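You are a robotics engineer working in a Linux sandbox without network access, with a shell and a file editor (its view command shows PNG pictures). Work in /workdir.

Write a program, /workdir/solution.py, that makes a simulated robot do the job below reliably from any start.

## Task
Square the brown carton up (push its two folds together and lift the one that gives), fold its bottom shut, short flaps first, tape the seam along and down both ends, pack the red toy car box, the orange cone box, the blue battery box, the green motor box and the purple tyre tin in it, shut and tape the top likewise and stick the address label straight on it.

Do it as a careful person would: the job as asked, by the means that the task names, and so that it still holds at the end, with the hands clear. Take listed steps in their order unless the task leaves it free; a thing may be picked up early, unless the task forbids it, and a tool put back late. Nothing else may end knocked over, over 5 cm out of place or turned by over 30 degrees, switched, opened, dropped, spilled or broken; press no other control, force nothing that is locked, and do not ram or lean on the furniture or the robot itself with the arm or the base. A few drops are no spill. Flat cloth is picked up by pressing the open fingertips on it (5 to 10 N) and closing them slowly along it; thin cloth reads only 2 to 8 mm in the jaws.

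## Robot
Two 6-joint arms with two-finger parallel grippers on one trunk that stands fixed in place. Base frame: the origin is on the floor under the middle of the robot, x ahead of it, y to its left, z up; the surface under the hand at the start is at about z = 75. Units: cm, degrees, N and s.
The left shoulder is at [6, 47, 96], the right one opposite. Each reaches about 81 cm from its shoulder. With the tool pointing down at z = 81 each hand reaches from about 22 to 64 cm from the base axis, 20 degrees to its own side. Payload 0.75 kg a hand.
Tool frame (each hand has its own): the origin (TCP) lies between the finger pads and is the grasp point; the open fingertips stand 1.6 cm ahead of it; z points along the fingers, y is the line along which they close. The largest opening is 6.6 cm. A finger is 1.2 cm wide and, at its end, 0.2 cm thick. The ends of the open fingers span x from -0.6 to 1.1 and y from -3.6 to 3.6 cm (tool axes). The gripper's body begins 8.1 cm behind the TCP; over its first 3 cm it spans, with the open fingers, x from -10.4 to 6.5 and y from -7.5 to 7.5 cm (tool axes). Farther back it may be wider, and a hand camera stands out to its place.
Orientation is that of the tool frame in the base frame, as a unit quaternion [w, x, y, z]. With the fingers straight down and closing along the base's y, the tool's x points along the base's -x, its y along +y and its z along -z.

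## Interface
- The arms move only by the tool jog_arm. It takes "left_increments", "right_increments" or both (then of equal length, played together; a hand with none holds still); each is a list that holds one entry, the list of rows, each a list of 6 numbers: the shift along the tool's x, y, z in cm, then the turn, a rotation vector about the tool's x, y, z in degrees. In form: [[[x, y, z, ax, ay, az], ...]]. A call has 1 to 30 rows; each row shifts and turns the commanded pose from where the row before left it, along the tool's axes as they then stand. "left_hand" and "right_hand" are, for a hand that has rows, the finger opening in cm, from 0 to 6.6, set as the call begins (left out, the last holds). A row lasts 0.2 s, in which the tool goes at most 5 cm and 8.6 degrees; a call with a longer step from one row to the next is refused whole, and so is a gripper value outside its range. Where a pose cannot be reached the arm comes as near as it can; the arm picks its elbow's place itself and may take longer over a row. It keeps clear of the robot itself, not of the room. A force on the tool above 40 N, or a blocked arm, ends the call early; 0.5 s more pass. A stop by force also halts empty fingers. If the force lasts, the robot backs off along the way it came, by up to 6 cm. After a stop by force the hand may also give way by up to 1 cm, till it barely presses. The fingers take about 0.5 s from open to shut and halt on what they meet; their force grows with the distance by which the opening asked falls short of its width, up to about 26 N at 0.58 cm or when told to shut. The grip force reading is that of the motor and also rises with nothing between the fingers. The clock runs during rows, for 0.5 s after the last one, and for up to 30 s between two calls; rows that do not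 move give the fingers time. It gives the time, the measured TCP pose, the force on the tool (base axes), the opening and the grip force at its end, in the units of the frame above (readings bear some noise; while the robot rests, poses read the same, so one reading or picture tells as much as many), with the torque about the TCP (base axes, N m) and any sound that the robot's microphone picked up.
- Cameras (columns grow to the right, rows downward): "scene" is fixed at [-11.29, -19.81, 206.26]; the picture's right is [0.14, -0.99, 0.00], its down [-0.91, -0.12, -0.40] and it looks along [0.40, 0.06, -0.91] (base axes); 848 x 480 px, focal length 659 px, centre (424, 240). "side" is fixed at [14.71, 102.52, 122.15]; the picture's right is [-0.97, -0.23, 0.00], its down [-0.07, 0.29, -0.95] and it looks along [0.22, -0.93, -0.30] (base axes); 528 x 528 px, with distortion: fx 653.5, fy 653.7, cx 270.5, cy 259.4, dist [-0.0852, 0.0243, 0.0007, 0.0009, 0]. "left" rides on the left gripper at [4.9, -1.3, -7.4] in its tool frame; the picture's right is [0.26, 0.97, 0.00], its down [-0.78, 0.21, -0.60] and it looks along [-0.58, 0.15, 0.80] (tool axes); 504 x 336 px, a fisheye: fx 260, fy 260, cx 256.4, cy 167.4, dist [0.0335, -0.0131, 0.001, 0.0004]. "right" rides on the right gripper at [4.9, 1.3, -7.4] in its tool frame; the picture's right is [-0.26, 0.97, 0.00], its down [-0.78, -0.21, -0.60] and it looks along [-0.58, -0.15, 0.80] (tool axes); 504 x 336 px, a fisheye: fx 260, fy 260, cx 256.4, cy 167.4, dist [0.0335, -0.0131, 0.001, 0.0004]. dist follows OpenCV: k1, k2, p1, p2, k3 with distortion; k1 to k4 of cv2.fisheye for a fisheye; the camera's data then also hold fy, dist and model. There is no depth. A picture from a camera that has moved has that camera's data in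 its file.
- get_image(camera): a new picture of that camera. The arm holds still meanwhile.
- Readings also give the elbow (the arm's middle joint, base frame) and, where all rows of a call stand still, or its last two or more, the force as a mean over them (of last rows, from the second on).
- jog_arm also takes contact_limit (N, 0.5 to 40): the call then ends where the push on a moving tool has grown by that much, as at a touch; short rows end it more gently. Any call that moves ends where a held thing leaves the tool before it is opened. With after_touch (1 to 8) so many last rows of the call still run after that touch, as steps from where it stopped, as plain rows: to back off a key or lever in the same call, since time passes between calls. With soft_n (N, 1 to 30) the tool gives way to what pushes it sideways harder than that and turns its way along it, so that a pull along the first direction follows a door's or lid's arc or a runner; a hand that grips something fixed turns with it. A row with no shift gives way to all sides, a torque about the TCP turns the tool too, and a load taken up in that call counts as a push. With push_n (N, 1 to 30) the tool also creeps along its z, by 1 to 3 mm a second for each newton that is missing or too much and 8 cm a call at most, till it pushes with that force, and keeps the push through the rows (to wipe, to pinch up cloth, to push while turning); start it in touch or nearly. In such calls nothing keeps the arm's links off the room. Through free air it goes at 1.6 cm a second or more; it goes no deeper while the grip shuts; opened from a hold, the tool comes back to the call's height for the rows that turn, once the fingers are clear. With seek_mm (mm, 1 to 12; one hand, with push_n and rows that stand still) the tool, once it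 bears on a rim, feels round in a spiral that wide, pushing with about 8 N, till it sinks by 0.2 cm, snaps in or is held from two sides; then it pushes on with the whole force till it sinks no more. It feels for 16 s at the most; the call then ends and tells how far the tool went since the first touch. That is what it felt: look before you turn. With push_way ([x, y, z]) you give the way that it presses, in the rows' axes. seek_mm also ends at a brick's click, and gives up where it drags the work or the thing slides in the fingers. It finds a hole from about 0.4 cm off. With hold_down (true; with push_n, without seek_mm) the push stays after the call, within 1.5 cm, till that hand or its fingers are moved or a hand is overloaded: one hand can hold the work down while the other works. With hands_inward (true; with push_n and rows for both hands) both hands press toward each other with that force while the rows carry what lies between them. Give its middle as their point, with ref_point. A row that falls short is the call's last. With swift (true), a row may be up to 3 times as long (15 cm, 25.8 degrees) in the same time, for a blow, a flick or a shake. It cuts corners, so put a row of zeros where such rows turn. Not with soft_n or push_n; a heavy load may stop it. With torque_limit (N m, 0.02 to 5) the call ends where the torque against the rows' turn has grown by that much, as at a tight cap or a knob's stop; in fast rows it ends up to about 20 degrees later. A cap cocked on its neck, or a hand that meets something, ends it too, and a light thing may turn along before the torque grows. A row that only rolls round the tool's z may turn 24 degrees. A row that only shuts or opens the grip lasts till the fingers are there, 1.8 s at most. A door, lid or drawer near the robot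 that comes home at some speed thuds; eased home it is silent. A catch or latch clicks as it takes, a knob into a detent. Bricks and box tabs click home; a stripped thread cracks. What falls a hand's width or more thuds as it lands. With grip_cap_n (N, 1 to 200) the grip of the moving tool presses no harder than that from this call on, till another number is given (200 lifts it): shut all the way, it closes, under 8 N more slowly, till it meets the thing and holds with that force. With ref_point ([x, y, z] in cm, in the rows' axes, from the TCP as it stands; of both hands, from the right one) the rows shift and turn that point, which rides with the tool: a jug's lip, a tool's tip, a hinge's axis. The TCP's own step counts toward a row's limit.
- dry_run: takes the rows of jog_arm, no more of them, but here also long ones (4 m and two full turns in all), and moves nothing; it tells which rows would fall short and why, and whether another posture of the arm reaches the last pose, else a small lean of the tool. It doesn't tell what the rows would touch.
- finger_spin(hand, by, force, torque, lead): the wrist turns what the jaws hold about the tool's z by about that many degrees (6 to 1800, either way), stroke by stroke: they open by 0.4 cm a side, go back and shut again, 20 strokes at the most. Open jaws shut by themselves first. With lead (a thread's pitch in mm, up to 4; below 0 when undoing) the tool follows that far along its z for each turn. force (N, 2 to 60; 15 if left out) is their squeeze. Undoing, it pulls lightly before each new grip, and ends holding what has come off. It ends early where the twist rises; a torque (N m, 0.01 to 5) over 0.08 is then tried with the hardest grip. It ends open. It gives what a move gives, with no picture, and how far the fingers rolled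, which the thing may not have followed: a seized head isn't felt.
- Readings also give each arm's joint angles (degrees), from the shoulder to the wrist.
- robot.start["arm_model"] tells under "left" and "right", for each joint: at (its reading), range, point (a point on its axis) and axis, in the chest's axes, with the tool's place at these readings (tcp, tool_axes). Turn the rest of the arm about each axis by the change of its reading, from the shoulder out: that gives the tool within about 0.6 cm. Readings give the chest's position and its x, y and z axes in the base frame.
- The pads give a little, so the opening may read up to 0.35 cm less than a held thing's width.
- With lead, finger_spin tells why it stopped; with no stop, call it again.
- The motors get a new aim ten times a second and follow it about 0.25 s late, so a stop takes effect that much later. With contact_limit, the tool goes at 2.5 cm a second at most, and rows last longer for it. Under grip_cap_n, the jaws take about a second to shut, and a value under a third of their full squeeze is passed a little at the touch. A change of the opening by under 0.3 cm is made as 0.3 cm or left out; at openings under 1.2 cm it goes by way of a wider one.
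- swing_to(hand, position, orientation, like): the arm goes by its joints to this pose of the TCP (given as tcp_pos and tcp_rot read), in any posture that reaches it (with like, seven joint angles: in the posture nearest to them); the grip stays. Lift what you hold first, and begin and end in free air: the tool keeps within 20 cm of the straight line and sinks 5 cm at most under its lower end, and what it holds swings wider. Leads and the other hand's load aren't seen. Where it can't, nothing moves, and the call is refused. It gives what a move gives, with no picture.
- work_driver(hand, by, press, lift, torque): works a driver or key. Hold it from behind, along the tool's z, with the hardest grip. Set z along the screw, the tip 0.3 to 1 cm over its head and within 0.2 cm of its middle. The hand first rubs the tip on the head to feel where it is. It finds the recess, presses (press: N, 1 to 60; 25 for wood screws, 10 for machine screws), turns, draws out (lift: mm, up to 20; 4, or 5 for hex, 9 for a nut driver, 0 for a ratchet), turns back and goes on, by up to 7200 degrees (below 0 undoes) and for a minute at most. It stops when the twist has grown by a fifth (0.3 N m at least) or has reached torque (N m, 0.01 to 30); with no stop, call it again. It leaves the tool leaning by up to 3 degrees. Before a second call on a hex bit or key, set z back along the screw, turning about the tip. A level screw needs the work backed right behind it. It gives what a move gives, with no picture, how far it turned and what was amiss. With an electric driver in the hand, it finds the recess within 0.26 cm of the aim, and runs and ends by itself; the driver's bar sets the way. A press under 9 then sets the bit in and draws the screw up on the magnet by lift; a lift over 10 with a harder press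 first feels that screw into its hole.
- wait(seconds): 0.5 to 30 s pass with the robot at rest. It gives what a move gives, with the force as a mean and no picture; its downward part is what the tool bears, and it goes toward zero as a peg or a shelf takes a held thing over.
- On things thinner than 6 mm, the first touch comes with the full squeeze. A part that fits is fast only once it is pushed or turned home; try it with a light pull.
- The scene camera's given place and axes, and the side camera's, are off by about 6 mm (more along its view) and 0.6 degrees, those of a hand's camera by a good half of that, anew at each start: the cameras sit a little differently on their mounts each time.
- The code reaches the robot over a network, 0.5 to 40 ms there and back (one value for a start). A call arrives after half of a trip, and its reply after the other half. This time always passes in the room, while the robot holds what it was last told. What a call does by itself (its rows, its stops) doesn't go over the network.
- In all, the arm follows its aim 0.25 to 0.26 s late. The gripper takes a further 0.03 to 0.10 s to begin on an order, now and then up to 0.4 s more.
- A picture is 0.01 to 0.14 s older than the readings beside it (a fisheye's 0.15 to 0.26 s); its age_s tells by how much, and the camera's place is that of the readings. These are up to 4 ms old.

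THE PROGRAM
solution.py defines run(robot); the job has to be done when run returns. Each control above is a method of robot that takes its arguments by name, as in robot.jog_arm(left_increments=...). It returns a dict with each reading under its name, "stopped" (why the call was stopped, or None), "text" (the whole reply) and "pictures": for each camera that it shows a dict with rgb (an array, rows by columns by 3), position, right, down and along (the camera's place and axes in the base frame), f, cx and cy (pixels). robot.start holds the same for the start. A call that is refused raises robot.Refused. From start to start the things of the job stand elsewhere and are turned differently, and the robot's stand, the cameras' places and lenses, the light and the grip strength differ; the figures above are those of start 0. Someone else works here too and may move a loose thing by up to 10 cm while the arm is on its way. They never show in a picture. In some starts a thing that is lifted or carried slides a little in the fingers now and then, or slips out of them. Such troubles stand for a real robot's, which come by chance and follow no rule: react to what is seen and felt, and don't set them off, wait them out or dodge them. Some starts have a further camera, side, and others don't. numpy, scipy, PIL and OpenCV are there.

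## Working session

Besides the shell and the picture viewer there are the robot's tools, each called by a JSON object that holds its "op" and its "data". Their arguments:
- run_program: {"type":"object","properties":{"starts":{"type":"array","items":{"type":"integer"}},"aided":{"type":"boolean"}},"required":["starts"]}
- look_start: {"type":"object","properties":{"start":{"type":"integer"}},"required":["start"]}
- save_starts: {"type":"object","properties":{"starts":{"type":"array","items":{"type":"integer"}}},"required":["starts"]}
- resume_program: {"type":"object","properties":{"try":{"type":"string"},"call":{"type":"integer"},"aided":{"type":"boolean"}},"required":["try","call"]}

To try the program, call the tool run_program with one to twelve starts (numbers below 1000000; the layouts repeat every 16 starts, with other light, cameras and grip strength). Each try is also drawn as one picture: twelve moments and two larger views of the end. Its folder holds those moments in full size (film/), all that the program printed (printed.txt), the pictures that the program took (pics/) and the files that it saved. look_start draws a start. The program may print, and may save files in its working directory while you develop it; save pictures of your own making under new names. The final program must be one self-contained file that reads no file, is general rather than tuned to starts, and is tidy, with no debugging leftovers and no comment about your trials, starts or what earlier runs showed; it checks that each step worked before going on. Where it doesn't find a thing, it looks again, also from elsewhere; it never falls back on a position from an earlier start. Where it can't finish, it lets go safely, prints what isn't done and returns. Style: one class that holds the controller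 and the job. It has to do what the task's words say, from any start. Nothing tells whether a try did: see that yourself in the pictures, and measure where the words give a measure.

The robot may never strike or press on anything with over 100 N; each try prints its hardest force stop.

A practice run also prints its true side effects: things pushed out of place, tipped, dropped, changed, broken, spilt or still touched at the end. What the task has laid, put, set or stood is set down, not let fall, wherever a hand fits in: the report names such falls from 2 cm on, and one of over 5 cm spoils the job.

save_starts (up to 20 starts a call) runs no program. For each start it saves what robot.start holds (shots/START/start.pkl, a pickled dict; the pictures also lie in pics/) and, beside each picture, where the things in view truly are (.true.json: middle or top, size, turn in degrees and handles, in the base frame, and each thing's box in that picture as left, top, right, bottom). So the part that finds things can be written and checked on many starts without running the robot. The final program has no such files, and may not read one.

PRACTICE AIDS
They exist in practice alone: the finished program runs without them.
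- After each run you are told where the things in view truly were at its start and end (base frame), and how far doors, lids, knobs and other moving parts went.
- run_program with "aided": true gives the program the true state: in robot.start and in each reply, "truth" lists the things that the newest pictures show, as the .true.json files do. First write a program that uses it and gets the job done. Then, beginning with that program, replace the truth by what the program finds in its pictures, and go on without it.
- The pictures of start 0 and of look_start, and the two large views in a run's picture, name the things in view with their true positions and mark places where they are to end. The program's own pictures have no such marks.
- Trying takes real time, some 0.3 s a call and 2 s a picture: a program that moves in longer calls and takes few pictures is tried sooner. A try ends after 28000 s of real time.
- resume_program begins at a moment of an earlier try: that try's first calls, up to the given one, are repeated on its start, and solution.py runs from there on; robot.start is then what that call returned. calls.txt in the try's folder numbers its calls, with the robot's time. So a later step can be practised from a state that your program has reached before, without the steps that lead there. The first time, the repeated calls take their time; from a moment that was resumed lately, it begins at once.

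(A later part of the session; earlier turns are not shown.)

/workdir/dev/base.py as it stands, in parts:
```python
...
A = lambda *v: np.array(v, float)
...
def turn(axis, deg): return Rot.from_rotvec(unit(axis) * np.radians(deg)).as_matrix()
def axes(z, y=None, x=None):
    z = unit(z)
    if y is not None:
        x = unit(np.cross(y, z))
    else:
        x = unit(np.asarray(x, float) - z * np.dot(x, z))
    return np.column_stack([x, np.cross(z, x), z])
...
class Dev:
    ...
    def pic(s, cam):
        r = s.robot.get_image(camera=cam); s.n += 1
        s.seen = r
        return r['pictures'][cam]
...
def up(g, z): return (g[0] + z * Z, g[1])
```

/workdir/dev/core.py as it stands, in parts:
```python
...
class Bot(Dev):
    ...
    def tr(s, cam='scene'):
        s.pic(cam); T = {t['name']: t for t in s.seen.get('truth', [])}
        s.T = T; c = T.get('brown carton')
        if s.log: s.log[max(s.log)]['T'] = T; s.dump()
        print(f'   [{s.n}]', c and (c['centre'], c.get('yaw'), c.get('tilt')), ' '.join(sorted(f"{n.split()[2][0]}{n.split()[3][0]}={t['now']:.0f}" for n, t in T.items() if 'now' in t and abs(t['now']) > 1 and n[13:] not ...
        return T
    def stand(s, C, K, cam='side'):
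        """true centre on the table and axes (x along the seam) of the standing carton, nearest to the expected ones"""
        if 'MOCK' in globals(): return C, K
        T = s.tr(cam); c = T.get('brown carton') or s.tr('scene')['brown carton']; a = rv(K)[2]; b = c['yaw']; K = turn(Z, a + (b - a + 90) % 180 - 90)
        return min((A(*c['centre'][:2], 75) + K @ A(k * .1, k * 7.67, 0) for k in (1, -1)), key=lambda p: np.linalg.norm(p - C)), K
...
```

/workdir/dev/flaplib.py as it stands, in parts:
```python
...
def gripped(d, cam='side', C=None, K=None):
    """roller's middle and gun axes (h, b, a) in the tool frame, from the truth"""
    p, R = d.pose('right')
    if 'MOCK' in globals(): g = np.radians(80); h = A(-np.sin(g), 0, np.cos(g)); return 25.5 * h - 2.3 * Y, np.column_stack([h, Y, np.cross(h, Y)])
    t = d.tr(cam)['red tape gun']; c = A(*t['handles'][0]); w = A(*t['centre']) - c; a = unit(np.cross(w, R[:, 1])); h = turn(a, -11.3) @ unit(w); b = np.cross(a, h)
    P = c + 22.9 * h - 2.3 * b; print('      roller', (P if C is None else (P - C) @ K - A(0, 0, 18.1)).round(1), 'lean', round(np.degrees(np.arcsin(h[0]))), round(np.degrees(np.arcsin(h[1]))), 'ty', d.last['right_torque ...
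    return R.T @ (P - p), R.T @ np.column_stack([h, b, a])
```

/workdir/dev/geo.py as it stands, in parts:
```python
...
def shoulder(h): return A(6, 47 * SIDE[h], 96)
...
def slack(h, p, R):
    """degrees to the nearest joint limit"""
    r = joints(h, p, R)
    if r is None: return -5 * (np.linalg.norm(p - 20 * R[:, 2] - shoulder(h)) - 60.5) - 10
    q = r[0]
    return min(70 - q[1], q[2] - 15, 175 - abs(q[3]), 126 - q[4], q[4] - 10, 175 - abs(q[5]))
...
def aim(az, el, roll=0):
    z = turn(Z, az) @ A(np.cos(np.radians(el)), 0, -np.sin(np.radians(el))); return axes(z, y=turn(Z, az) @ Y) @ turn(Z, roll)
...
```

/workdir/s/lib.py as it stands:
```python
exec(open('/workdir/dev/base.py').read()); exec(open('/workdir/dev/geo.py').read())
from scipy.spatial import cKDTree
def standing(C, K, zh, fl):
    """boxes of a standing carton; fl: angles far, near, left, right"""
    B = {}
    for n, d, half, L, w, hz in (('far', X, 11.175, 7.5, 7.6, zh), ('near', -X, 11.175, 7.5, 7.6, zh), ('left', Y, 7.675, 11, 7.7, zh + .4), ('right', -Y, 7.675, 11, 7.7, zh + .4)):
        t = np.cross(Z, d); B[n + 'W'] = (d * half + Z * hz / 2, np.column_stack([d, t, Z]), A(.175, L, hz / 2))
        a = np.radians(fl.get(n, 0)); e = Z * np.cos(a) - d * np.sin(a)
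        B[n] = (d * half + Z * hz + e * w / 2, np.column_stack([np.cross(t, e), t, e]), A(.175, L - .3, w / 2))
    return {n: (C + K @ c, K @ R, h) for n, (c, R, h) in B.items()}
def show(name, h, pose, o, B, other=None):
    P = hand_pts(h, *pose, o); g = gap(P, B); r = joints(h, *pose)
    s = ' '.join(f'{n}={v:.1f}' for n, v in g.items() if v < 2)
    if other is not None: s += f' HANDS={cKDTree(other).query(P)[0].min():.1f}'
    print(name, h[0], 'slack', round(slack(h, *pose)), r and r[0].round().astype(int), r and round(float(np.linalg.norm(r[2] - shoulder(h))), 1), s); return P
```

View /workdir/v/a.png

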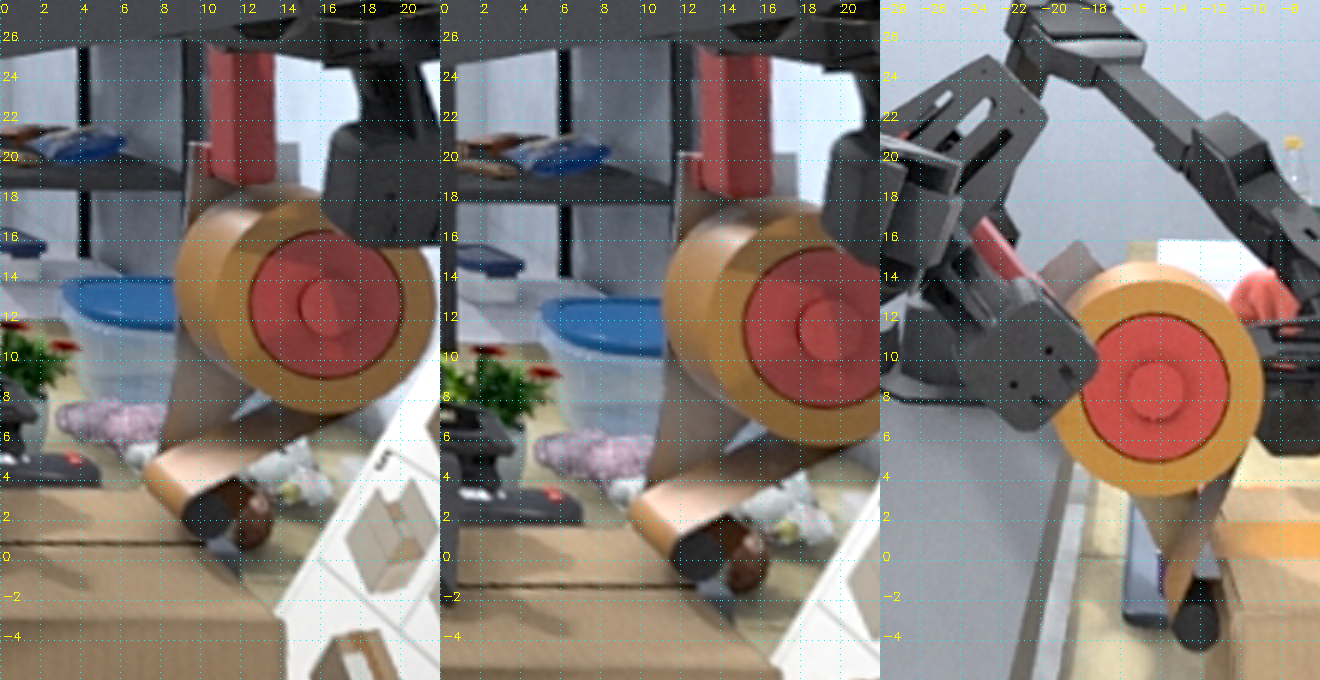

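```bash
cd /workdir; dev/m -r 054 3 520 left/-1/220,0,380,160 scene/-1/480,230,600,300 side/-4/180,260,260,340
```

```text
/workdir/runs/054_start11 3 (520, 1560, 3)
```

View /workdir/v/a.png

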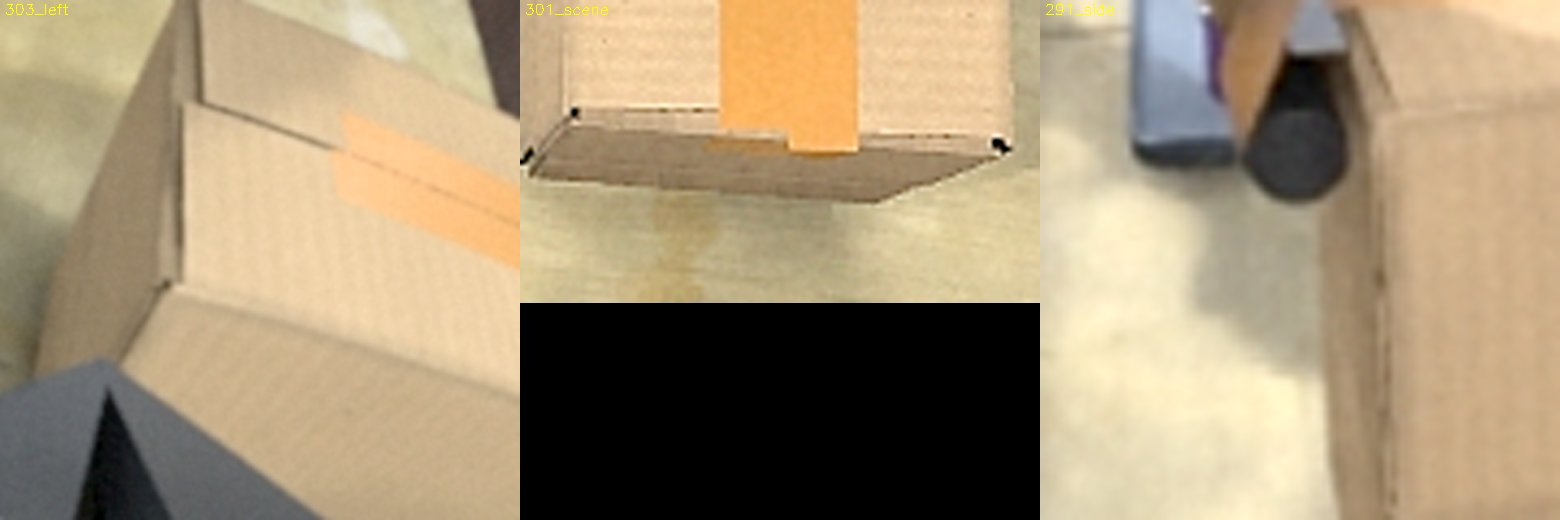

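```bash
cd /workdir; cat > dev/e37.py <<'E'
FROM='054'; CALL=242
def run(robot):
    d = Bot(robot); C, K = d.stand(A(41.4, -13.1, 75), turn(Z, 7)); zh = 17.35
    off, G = gripped(d)
    def Q(u, z, psi=0, v=0):
        W = K @ turn(Y, -psi); R = np.column_stack([-W[:, 2], W[:, 0], -W[:, 1]]) @ G.T
        return (C + K @ A(u, v, zh + .75 + z) - R @ off, R)
    def go(*w): d.go(right=list(w), step=.8, ang=3, touch='r'); gripped(d, 'side', C, K)
    for over in (3.5, 4.5, 5.5, 7):
        d.go(right=Q(-15, -1, 44)); go(Q(-13 + over, -1, 44)); go(Q(-13 + over, -4.5, 44)); d.go(right=[Q(-15, -4.5, 44), Q(-17, 2, 30), Q(-17, 2, 20, -10)]); d.pic('scene')
        d.go(right=Q(-17, 2, 30))
E
dev/b core turnlib flaplib e37; grep "^242 " runs/054*/calls.txt; dev/mock 301.3 | grep -v None| tail -4
```

```text
242 304.5 s get_image
mock ok
```

{"op": "resume_program", "data": {"try": "054_start11", "call": 242, "aided": true}}

```text
start 11: the program ran to its end; ended at 342 s after 34 calls; force stops 0; side effects: parcel front bottom is still touched; parcel gun is still touched; picture: runs/055_start11/film.png
truly, at the start (base frame, cm): brown carton middle [41.1, -3.0, 75.2], turned -92.0 degrees; red toy car box middle [27.7, 29.3, 77.2], turned -90.0 degrees; brown carton inside top [36.6, -2.9, 82.8], turned -92.0 degrees; orange cone box middle [35.1, 29.7, 77.0], turned -90.0 degrees; blue battery box middle [42.0, 26.5, 77.2], turned -90.0 degrees; green motor box middle [36.1, 18.5, 76.9], turned -90.0 degrees; purple tyre tin middle [28.1, 18.1, 77.2], turned -90.0 degrees; address label middle [53.8, 17.8, 82.5], turned -86.0 degrees; grey order tray middle [34.5, 24.5, 75.6], turned -90.0 degrees; brown carton left bottom flap middle [32.7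, 0.8, 75.8], turned to 0.0 degrees (shut 90.0, open 0.0); brown carton front bottom flap middle [32.2, -2.7, 75.2], turned to 0.0 degrees (shut 90.0, open 0.0); brown carton left wall middle [41.2, 0.5, 75.8], turned to 2.0 degrees (shut 90.0, open 0.0); label feeder middle [56.4, 18.0, 78.7], turned -86.0 degrees; remote control middle [56.2, 44.0, 76.3], turned -86.0 degrees; brown carton back bottom flap middle [31.8, -17.7, 76.1], turned to 0.0 degrees (shut 90.0, open 0.0); brown carton left top flap middle [49.7, 0.2, 75.8], turned to 0.0 degrees (shut 90.0, open 0.0)
truly, at the end (base frame, cm): brown carton middle [44.6, -5.0, 87.6], turned -164.0 degrees; red toy car box middle [27.7, 29.3, 77.2], turned -90.0 degrees; brown carton inside top [46.8, -12.3, 92.1], turned -164.0 degrees; orange cone box middle [35.1, 29.8, 77.0], turned -90.0 degrees; blue battery box middle [42.0, 26.6, 77.2], turned -90.0 degrees; green motor box middle [36.1, 18.6, 76.9], turned -90.0 degrees; purple tyre tin middle [28.2, 18.1, 77.2], turned -90.0 degrees; address label middle [53.8, 17.8, 82.5], turned -86.0 degrees; brown carton front bottom flap middle [45.7, -8.6, 92.7], turned to 90.1 degrees (shut 90.0, open 0.0); brown carton right bottom flap middle [39.4, -14.7, 92.3], turned to 89.8 degrees (shut 90.0, open 0.0); brown carton right wall middle [35.7, -15.6, 87.6], turned to 87.4 degrees (shut 90.0, open 0.0); brown carton back bottom flap middle [47.2, -16.2, 92.8], turned to 89.2 degrees (shut 90.0, open 0.0); red tape gun middle [22.4, -17.1, 110.0], turned -11.0 degrees; brown carton left bottom flap middle [53.5, -10.2, 92.3], turned to 89.8 degrees (shut 90.0, open 0.0); brown carton front top flap middle [44.6, -4.9, 78.8], turned to -1.5 degrees (shut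 90.0, open 0.0); brown carton back wall middle [48.3, -19.9, 87.6], turned to 92.6 degrees (shut 90.0, open 0.0)
truly, parts that move: brown carton left bottom flap turns from 90 (shut) to 0 (open) degrees: 0 at the start, 0 to 90 on the way, 89.8 at the end; brown carton front bottom flap turns from 90 (shut) to 0 (open) degrees: 0 at the start, 0 to 90.1 on the way, 90.1 at the end; brown carton left wall turns from 90 (shut) to 0 (open) degrees: 2 at the start, 2 to 87.4 on the way, 87.4 at the end; brown carton back bottom flap turns from 90 (shut) to 0 (open) degrees: 0 at the start, 0 to 90.3 on the way, 89.2 at the end; brown carton left top flap turns from 90 (shut) to 0 (open) degrees: 0 at the start, 0 to 0 on the way, 0 at the end; brown carton right bottom flap turns from 90 (shut) to 0 (open) degrees: 89.8 at the start, 89.7 to 90 on the way, 89.8 at the end; brown carton back wall turns from 90 (shut) to 0 (open) degrees: 92.6 at the start, 92.6 to 92.6 on the way, 92.6 at the end; brown carton right wall turns from 90 (shut) to 0 (open) degrees: 87.4 at the start, 87.4 to 87.4 on the way, 87.4 at the end
   [243] ([40.4, -5.5, 87.6], -173.0, 90) bb=90 fb=90 ft=2 lb=90 rb=90 rw=87 
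   [244] ([40.4, -5.5, 87.6], -173.0, 90) bb=90 fb=90 ft=2 lb=90 rb=90 rw=87 
      roller [ 22.  -17.7  84.8] lean 40 0 ty 0.49 ez -0.1 
   [247] ([40.4, -5.5, 87.6], -173.0, 90) bb=90 fb=90 ft=2 lb=90 rb=90 rw=87 
      roller [-12.6   0.2  -2.2] lean 36 4 ty 0.97 ez 0.5 
   [249] ([40.7, -5.5, 87.6], -172.0, 90) bb=89 fb=90 ft=1 lb=90 rb=90 rw=87 
      roller [-12.1   0.1  -2.4] lean 39 4 ty 0.55 ez 3.1 
   [255] ([41.1, -5.4, 87.6], -171.0, 90) bb=89 fb=90 ft=2 lb=90 rb=90 rw=87 
      roller [-11.7  -0.7  -2.2] lean 36 1 ty 0.93 ez 0.3 
   [257] ([42.9, -4.6, 87.6], -168.0, 90) bb=89 fb=90 ft=4 lb=90 rb=90 rw=87 
      roller [-9.6 -1.1 -3.4] lean 43 1 ty 0.64 ez 1.2 
   [263] ([42.9, -4.6, 87.6], -168.0, 90) bb=89 fb=90 ft=4 lb=90 rb=90 rw=87 
      roller [-9.3 -1.6 -1.6] lean 40 0 ty 0.82 ez 0.1 
   [265] ([42.9, -4.7, 87.6], -168.0, 90) bb=89 fb=90 ft=3 lb=90 rb=90 rw=87 
      roller [-9.4 -1.6 -2.3] lean 42 -1 ty 0.53 ez 2.4 
   [271] ([43.0, -4.9, 87.6], -168.0, 90) bb=89 fb=90 ft=2 lb=90 rb=90 rw=87 
      roller [-9.3 -2.2 -1.9] lean 36 -2 ty 0.95 ez 0.7 
   [273] ([44.7, -5.1, 87.6], -164.0, 90) bb=89 fb=90 ft=-3 lb=90 rb=90 rw=87 
      roller [-7.2 -3.5 -2.2] lean 44 -5 ty 0.35 ez 1.8
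```

```bash
cd /workdir; dev/m -r 055 4 380 scene/a/460,190,640,320 side/2,3,5,9/150,210,330,390
```

```text
/workdir/runs/055_start11 8 (654, 1520, 3)
```

View /workdir/v/a.png

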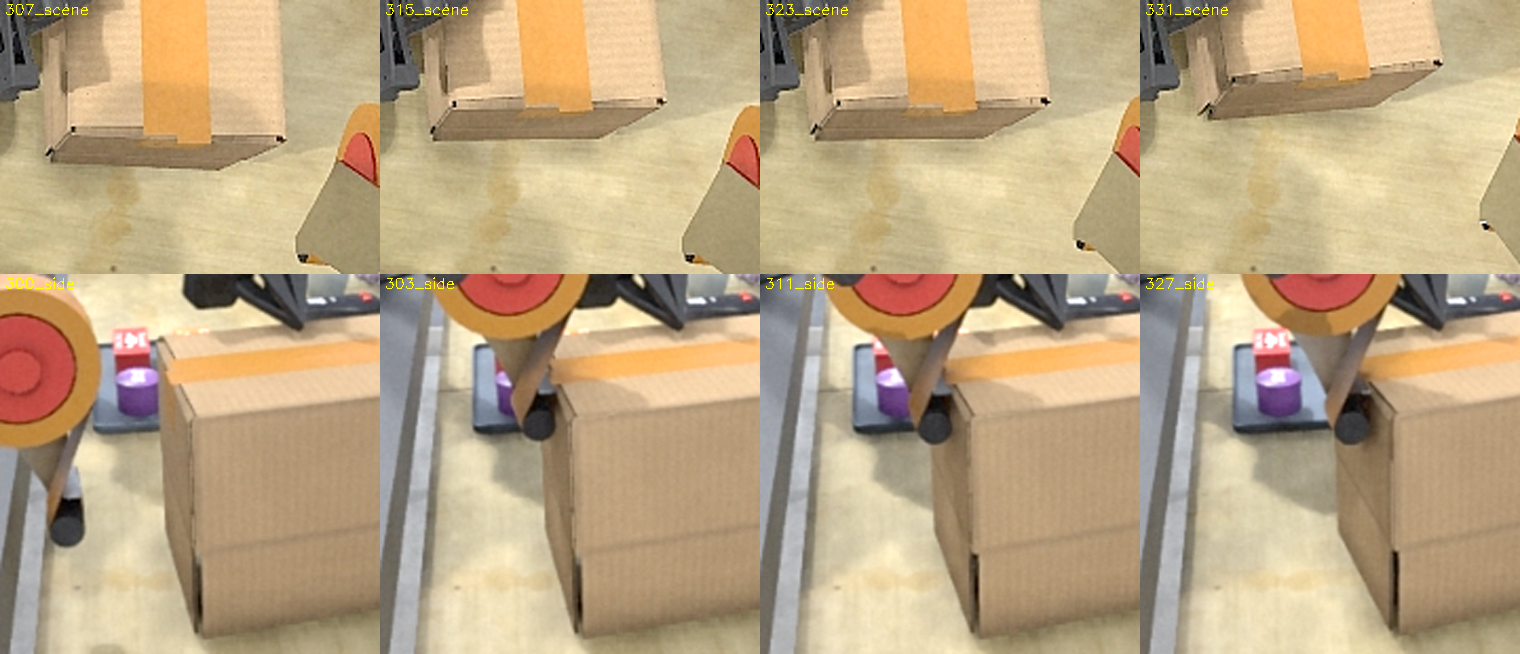

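```bash
cd /workdir
sed -i 's/P = c + 22.9 \* h - 2.3 \* b/P = c + 23.3 * h - 2.7 * b/' dev/flaplib.py
cat > dev/e38.py <<'E'
FROM='054'; CALL=247
def run(robot):
    d = Bot(robot); C, K = d.stand(A(41.4, -13.1, 75), turn(Z, 7)); zh = 17.35
    d.go(left=up((d.aim['left'][0] + 12 * Y, d.aim['left'][1]), 4)); off, G = gripped(d)
    def Q(u, z, psi=0, v=0):
        W = K @ turn(Y, -psi); R = np.column_stack([-W[:, 2], W[:, 0], -W[:, 1]]) @ G.T
        return (C + K @ A(u, v, zh + .75 + z) - R @ off, R)
    def seen():
        c = d.pic('scene')
        if 'MOCK' in globals(): return [0] * 9
        out = []
        for u in np.arange(10.6, 6, -.5):
            q = (C + K @ A(u, -.3, 18.1) - c['position']) @ np.column_stack([c['right'], c['down'], c['along']]); x, y = (q[:2] / q[2] * c['f'] + (c['cx'], c['cy'])).round().astype(int)
            p = c['rgb'][y, x - 3:x + 4].mean(0); out.append(round(p[2] / p[0], 2))
        return out
    for psi, u, zz in ((88, 10, (-1, -3, -5.5)), (65, 10, (-1, -3)), (35, 10, (.2, -.6, -1.5))):
        d.go(right=Q(u, 6, psi, -6)); off, G = gripped(d, 'side', C, K); free = d.last['right_torque'][1]
        for z in zz:
            d.go(right=Q(u, 4, psi)); d.go(right=[Q(u, z, psi), Q(u - .6, z, psi)], step=.5, touch='r'); gripped(d, 'side', C, K); t = d.last['right_torque'][1]
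            d.go(right=[Q(u, 4, psi), Q(u, 6, psi, -6)]); print(psi, z, 'V', round((free - t) / (.255 * np.sin(np.radians(psi)) + .027 * np.cos(np.radians(psi))), 1), *seen())
E
sed -i "s/^    def tr(s, cam='scene'):\n        s.pic(cam); T = {t\['name'\]: t for t in s.seen.get('truth', \[\])}\n        s.T = T; c/XX/" dev/core.py
python3 - <<'E'
s=open('/workdir/dev/core.py').read()
s=s.replace("        print(f'   [{s.n}]', c and","        if not getattr(s, 'hush', 0): print(f'   [{s.n}]', c and")
open('/workdir/dev/core.py','w').write(s)
s=open('/workdir/dev/flaplib.py').read()
s=s.replace("    t = d.tr(cam)['red tape gun'];","    d.hush = 1; t = d.tr(cam)['red tape gun']; d.hush = 0;")
open('/workdir/dev/flaplib.py','w').write(s)
E
dev/b core turnlib flaplib e38; grep "^247 " runs/054*/calls.txt; dev/mock 311.0 | grep -v None| tail -4
```

```text
247 310.0 s get_image
35 0.2 V 0.0 0 0 0 0 0 0 0 0 0
35 -0.6 V 0.0 0 0 0 0 0 0 0 0 0
35 -1.5 V 0.0 0 0 0 0 0 0 0 0 0
mock ok
```

```bash
cd /workdir; sed -i 's/((88, 10, (-1, -3, -5.5)), (65, 10, (-1, -3))/((80, 10, (-1, -3, -5)), (60, 10, (-1, -3))/' dev/e38.py; dev/b core turnlib flaplib e38; dev/mock 311.0 | grep -v None| tail -1
```

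```text
mock ok
```

{"op": "resume_program", "data": {"try": "054_start11", "call": 247, "aided": true}}

```text
start 11: the program ran to its end; ended at 366 s after 49 calls; force stops 0; side effects: parcel gun is still touched; picture: runs/056_start11/film.png
truly, at the start (base frame, cm): brown carton middle [41.1, -3.0, 75.2], turned -92.0 degrees; red toy car box middle [27.7, 29.3, 77.2], turned -90.0 degrees; brown carton inside top [36.6, -2.9, 82.8], turned -92.0 degrees; orange cone box middle [35.1, 29.7, 77.0], turned -90.0 degrees; blue battery box middle [42.0, 26.5, 77.2], turned -90.0 degrees; green motor box middle [36.1, 18.5, 76.9], turned -90.0 degrees; purple tyre tin middle [28.1, 18.1, 77.2], turned -90.0 degrees; address label middle [53.8, 17.8, 82.5], turned -86.0 degrees; grey order tray middle [34.5, 24.5, 75.6], turned -90.0 degrees; brown carton left bottom flap middle [32.7, 0.8, 75.8], turned to 0.0 degrees (shut 90.0, open 0.0); brown carton front bottom flap middle [32.2, -2.7, 75.2], turned to 0.0 degrees (shut 90.0, open 0.0); brown carton left wall middle [41.2, 0.5, 75.8], turned to 2.0 degrees (shut 90.0, open 0.0); label feeder middle [56.4, 18.0, 78.7], turned -86.0 degrees; remote control middle [56.2, 44.0, 76.3], turned -86.0 degrees; brown carton back bottom flap middle [31.8, -17.7, 76.1], turned to 0.0 degrees (shut 90.0, open 0.0); brown carton left top flap middle [49.7, 0.2, 75.8], turned to 0.0 degrees (shut 90.0, open 0.0)
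truly, at the end (base frame, cm): brown carton middle [36.8, -6.3, 87.6], turned -172.0 degrees; red toy car box middle [27.7, 29.3, 77.2], turned -90.0 degrees; brown carton inside top [37.9, -13.9, 92.1], turned -172.0 degrees; orange cone box middle [35.1, 29.8, 77.0], turned -90.0 degrees; blue battery box middle [42.0, 26.6, 77.2], turned -90.0 degrees; green motor box middle [36.1, 18.6, 76.9], turned -90.0 degrees; purple tyre tin middle [28.2, 18.1, 77.2], turned -90.0 degrees; address label middle [53.8, 17.8, 82.5], turned -86.0 degrees; red tape gun middle [47.7, -18.4, 112.6], turned 7.0 degrees; brown carton front bottom flap middle [37.3, -10.1, 92.7], turned to 90.0 degrees (shut 90.0, open 0.0); brown carton left bottom flap middle [44.8, -12.7, 92.3], turned to 89.7 degrees (shut 90.0, open 0.0); brown carton right bottom flap middle [30.3, -15.2, 92.3], turned to 89.7 degrees (shut 90.0, open 0.0); brown carton left wall middle [48.6, -12.3, 87.6], turned to 87.4 degrees (shut 90.0, open 0.0); brown carton back bottom flap middle [37.8, -17.8, 92.8], turned to 89.3 degrees (shut 90.0, open 0.0); brown carton front top flap middle [36.8, -6.4, 78.8], turned to 0.8 degrees (shut 90.0, open 0.0); brown carton right wall middle [26.5, -15.6, 87.6], turned to 87.4 degrees (shut 90.0, open 0.0)
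truly, parts that move: brown carton left bottom flap turns from 90 (shut) to 0 (open) degrees: 0 at the start, 0 to 89.7 on the way, 89.7 at the end; brown carton front bottom flap turns from 90 (shut) to 0 (open) degrees: 0 at the start, 0 to 90 on the way, 90 at the end; brown carton left wall turns from 90 (shut) to 0 (open) degrees: 2 at the start, 2 to 87.4 on the way, 87.4 at the end; brown carton back bottom flap turns from 90 (shut) to 0 (open) degrees: 0 at the start, 0 to 89.5 on the way, 89.3 at the end; brown carton left top flap turns from 90 (shut) to 0 (open) degrees: 0 at the start, 0 to 0 on the way, 0 at the end; brown carton right bottom flap turns from 90 (shut) to 0 (open) degrees: 89.7 at the start, 89.7 to 89.7 on the way, 89.7 at the end; brown carton right wall turns from 90 (shut) to 0 (open) degrees: 87.4 at the start, 87.4 to 87.4 on the way, 87.4 at the end; brown carton front top flap turns from 90 (shut) to 0 (open) degrees: 1.6 at the start, 0.8 to 1.6 on the way, 0.8 at the end
   [248] ([40.4, -5.5, 87.6], -173.0, 90) bb=89 fb=90 lb=90 rb=90 rw=87 
      roller [ 41.9 -34.5 100.6] lean -2 -2 ty 0.06 ez -0.1 
      roller [ 8.5 -5.5  3.4] lean 75 8 ty 0.6 ez -0.2 
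      roller [9.8 0.7 1.4] lean 80 9 ty -0.28 ez 0.4 
80 -1 V 3.4 0.62 0.61 0.61 0.62 0.61 0.63 0.62 0.6 0.53 0.26
      roller [10.   0.6  1.4] lean 82 8 ty -0.68 ez 0.9 
80 -3 V 5.0 0.28 0.55 0.62 0.62 0.62 0.63 0.62 0.6 0.51 0.28
      roller [10.3  0.4  1.2] lean 82 8 ty -0.6 ez 1.0 
80 -5 V 4.7 0.3 0.55 0.63 0.62 0.62 0.62 0.62 0.59 0.52 0.27
      roller [10.8 -7.6  6.3] lean 61 3 ty 0.49 ez 0.1 
      roller [10.6  0.7  1.3] lean 64 8 ty -0.41 ez 0.6 
60 -1 V 3.8 0.31 0.55 0.62 0.62 0.62 0.62 0.62 0.6 0.52 0.26
      roller [10.9  0.6 -0.8] lean 64 8 ty -0.26 ez 0.5 
60 -3 V 3.2 0.54 0.55 0.59 0.57 0.54 0.27 0.26 0.26 0.52 0.6
      roller [10.7 -6.3  6.5] lean 35 4 ty 0.36 ez 0.4 
      roller [ 9.5  0.2 -0.3] lean 35 4 ty 0.4 ez -0.4 
35 0.2 V -0.2 0.54 0.55 0.58 0.57 0.55 0.28 0.28 0.26 0.51 0.6
      roller [ 9.6 -0.2 -1. ] lean 35 4 ty 0.39 ez -0.3 
35 -0.6 V -0.2 0.53 0.55 0.58 0.59 0.55 0.27 0.26 0.25 0.52 0.61
      roller [ 9.4  0.1 -2.2] lean 34 4 ty 0.43 ez -0.4 
35 -1.5 V -0.4 0.55 0.56 0.59 0.57 0.58 0.28 0.26 0.26 0.54 0.6
```

```bash
cd /workdir
cat > s/t2.py <<'E'
exec(open('/workdir/s/lib.py').read())
def gunpose(P,K,psi,gam,rot=0,L=19.5):
    G=K@turn(Y,-psi); h,b,a=-G[:,2],G[:,0],-G[:,1]; g=np.radians(gam)
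    return P-L*h+2.7*b, turn(K[:,1],-rot)@axes(h*np.cos(g)-a*np.sin(g),y=b)
for x,y in ((39,-12),(44,-12),(44,-7)):
 for yaw in (5,-5,-15,-25):
  K=turn(Z,yaw); C=A(x,y,0); o=''
  for gam in (45,60,75):
    r=[]
    for T in (93.1,85.8):
      far=[gunpose(C+K@A(u,0,T+z),K,p,gam,ro) for u,z,p,ro in ((15,-6,-5,0),(12.5,-6,3,-15),(12.5,1,3,-15),(9,4,0,0))]
      near=[gunpose(C+K@A(u,0,T+z),K,p,gam,ro) for u,z,p,ro in ((-11,1,55,0),(-12.5,-6,55,8),(-16,-6,60,0))]
      r+= [min(slack('right',*p) for p in far),min(slack('right',*p) for p in near)]
    o+=f' | g{gam} '+' '.join(f'{v:4.0f}' for v in r)+f" D={np.linalg.norm(near[-1][0]-20*near[-1][1][:,2]-shoulder('right')):.0f}"
  print(x,y,f'{yaw:4d}',o)
E
python3 s/t2.py
```

```text
39 -12    5  | g45  -29   21  -16   29 D=20 | g60  -15    6   15   18 D=15 | g75   18    3   17    1 D=13
39 -12   -5  | g45  -14   30   24   39 D=28 | g60   29   24   28   30 D=23 | g75   32   15   27   12 D=19
39 -12  -15  | g45   29   33   35   47 D=35 | g60   40   36   37   39 D=30 | g75   41   26   36   33 D=27
39 -12  -25  | g45   38   32   44   40 D=43 | g60   43   45   34   43 D=38 | g75   35   35   34   42 D=34
44 -12    5  | g45  -50   12  -38   16 D=18 | g60  -37   -5  -28   -1 D=14 | g75  -27    7  -20    4 D=13
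44 -12   -5  | g45  -34   26  -21   30 D=26 | g60  -19   12    8   23 D=22 | g75   14    0   15   -1 D=19
44 -12  -15  | g45  -19   30   21   40 D=34 | g60   27   27   26   31 D=29 | g75   31   19   27   20 D=26
44 -12  -25  | g45   23   30   33   41 D=42 | g60   40   37   36   39 D=37 | g75   38   28   36   37 D=33
44 -7    5  | g45  -59   16  -48   18 D=23 | g60  -46   -1  -37    2 D=19 | g75  -35    0  -28   -1 D=18
44 -7   -5  | g45  -42   27  -30   30 D=31 | g60  -26   14  -17   23 D=27 | g75  -14   -2    8   -3 D=24
44 -7  -15  | g45  -26   28  -11   40 D=39 | g60   17   27   22   31 D=34 | g75   27   19   24   23 D=31
44 -7  -25  | g45    4   26   29   34 D=46 | g60   36   37   34   38 D=42 | g75   33   27   30   35 D=38
```

```bash
cd /workdir; ls; ls dev; wc -l dev/*.py
```

```text
dev
pics
runs
s
shots
solution.py
start0
v
b
base.py
cam.py
core.py
e1.py
e10.py
e11.py
e12.py
e13.py
e14.py
e15.py
e16.py
e17.py
e18.py
e19.py
e2.py
e20.py
e21.py
e22.py
e23.py
e24.py
e25.py
e26.py
e27.py
e28.py
e29.py
e3.py
e30.py
e31.py
e32.py
e33.py
e34.py
e35.py
e36.py
e37.py
e38.py
e3b.py
e3c.py
e4.py
e5.py
e6.py
e7.py
e8.py
e9.py
fitcam.py
flaplib.py
geo.py
m
mock
turnlib.py
view.py
  100 dev/base.py
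   48 dev/cam.py
  103 dev/core.py
   19 dev/e1.py
   16 dev/e10.py
    9 dev/e11.py
   12 dev/e12.py
   19 dev/e13.py
   24 dev/e14.py
   21 dev/e15.py
    9 dev/e16.py
   19 dev/e17.py
   20 dev/e18.py
   14 dev/e19.py
   15 dev/e2.py
   30 dev/e20.py
   12 dev/e21.py
   17 dev/e22.py
   20 dev/e23.py
   17 dev/e24.py
   22 dev/e25.py
   23 dev/e26.py
   16 dev/e27.py
   19 dev/e28.py
   18 dev/e29.py
   16 dev/e3.py
   21 dev/e30.py
   21 dev/e31.py
   18 dev/e32.py
   23 dev/e33.py
   15 dev/e34.py
   12 dev/e35.py
   17 dev/e36.py
   11 dev/e37.py
   20 dev/e38.py
   16 dev/e3b.py
   11 dev/e3c.py
   10 dev/e4.py
   11 dev/e5.py
   22 dev/e6.py
   16 dev/e7.py
   20 dev/e8.py
   22 dev/e9.py
   16 dev/fitcam.py
   34 dev/flaplib.py
   84 dev/geo.py
   10 dev/turnlib.py
   24 dev/view.py
 1112 total
```

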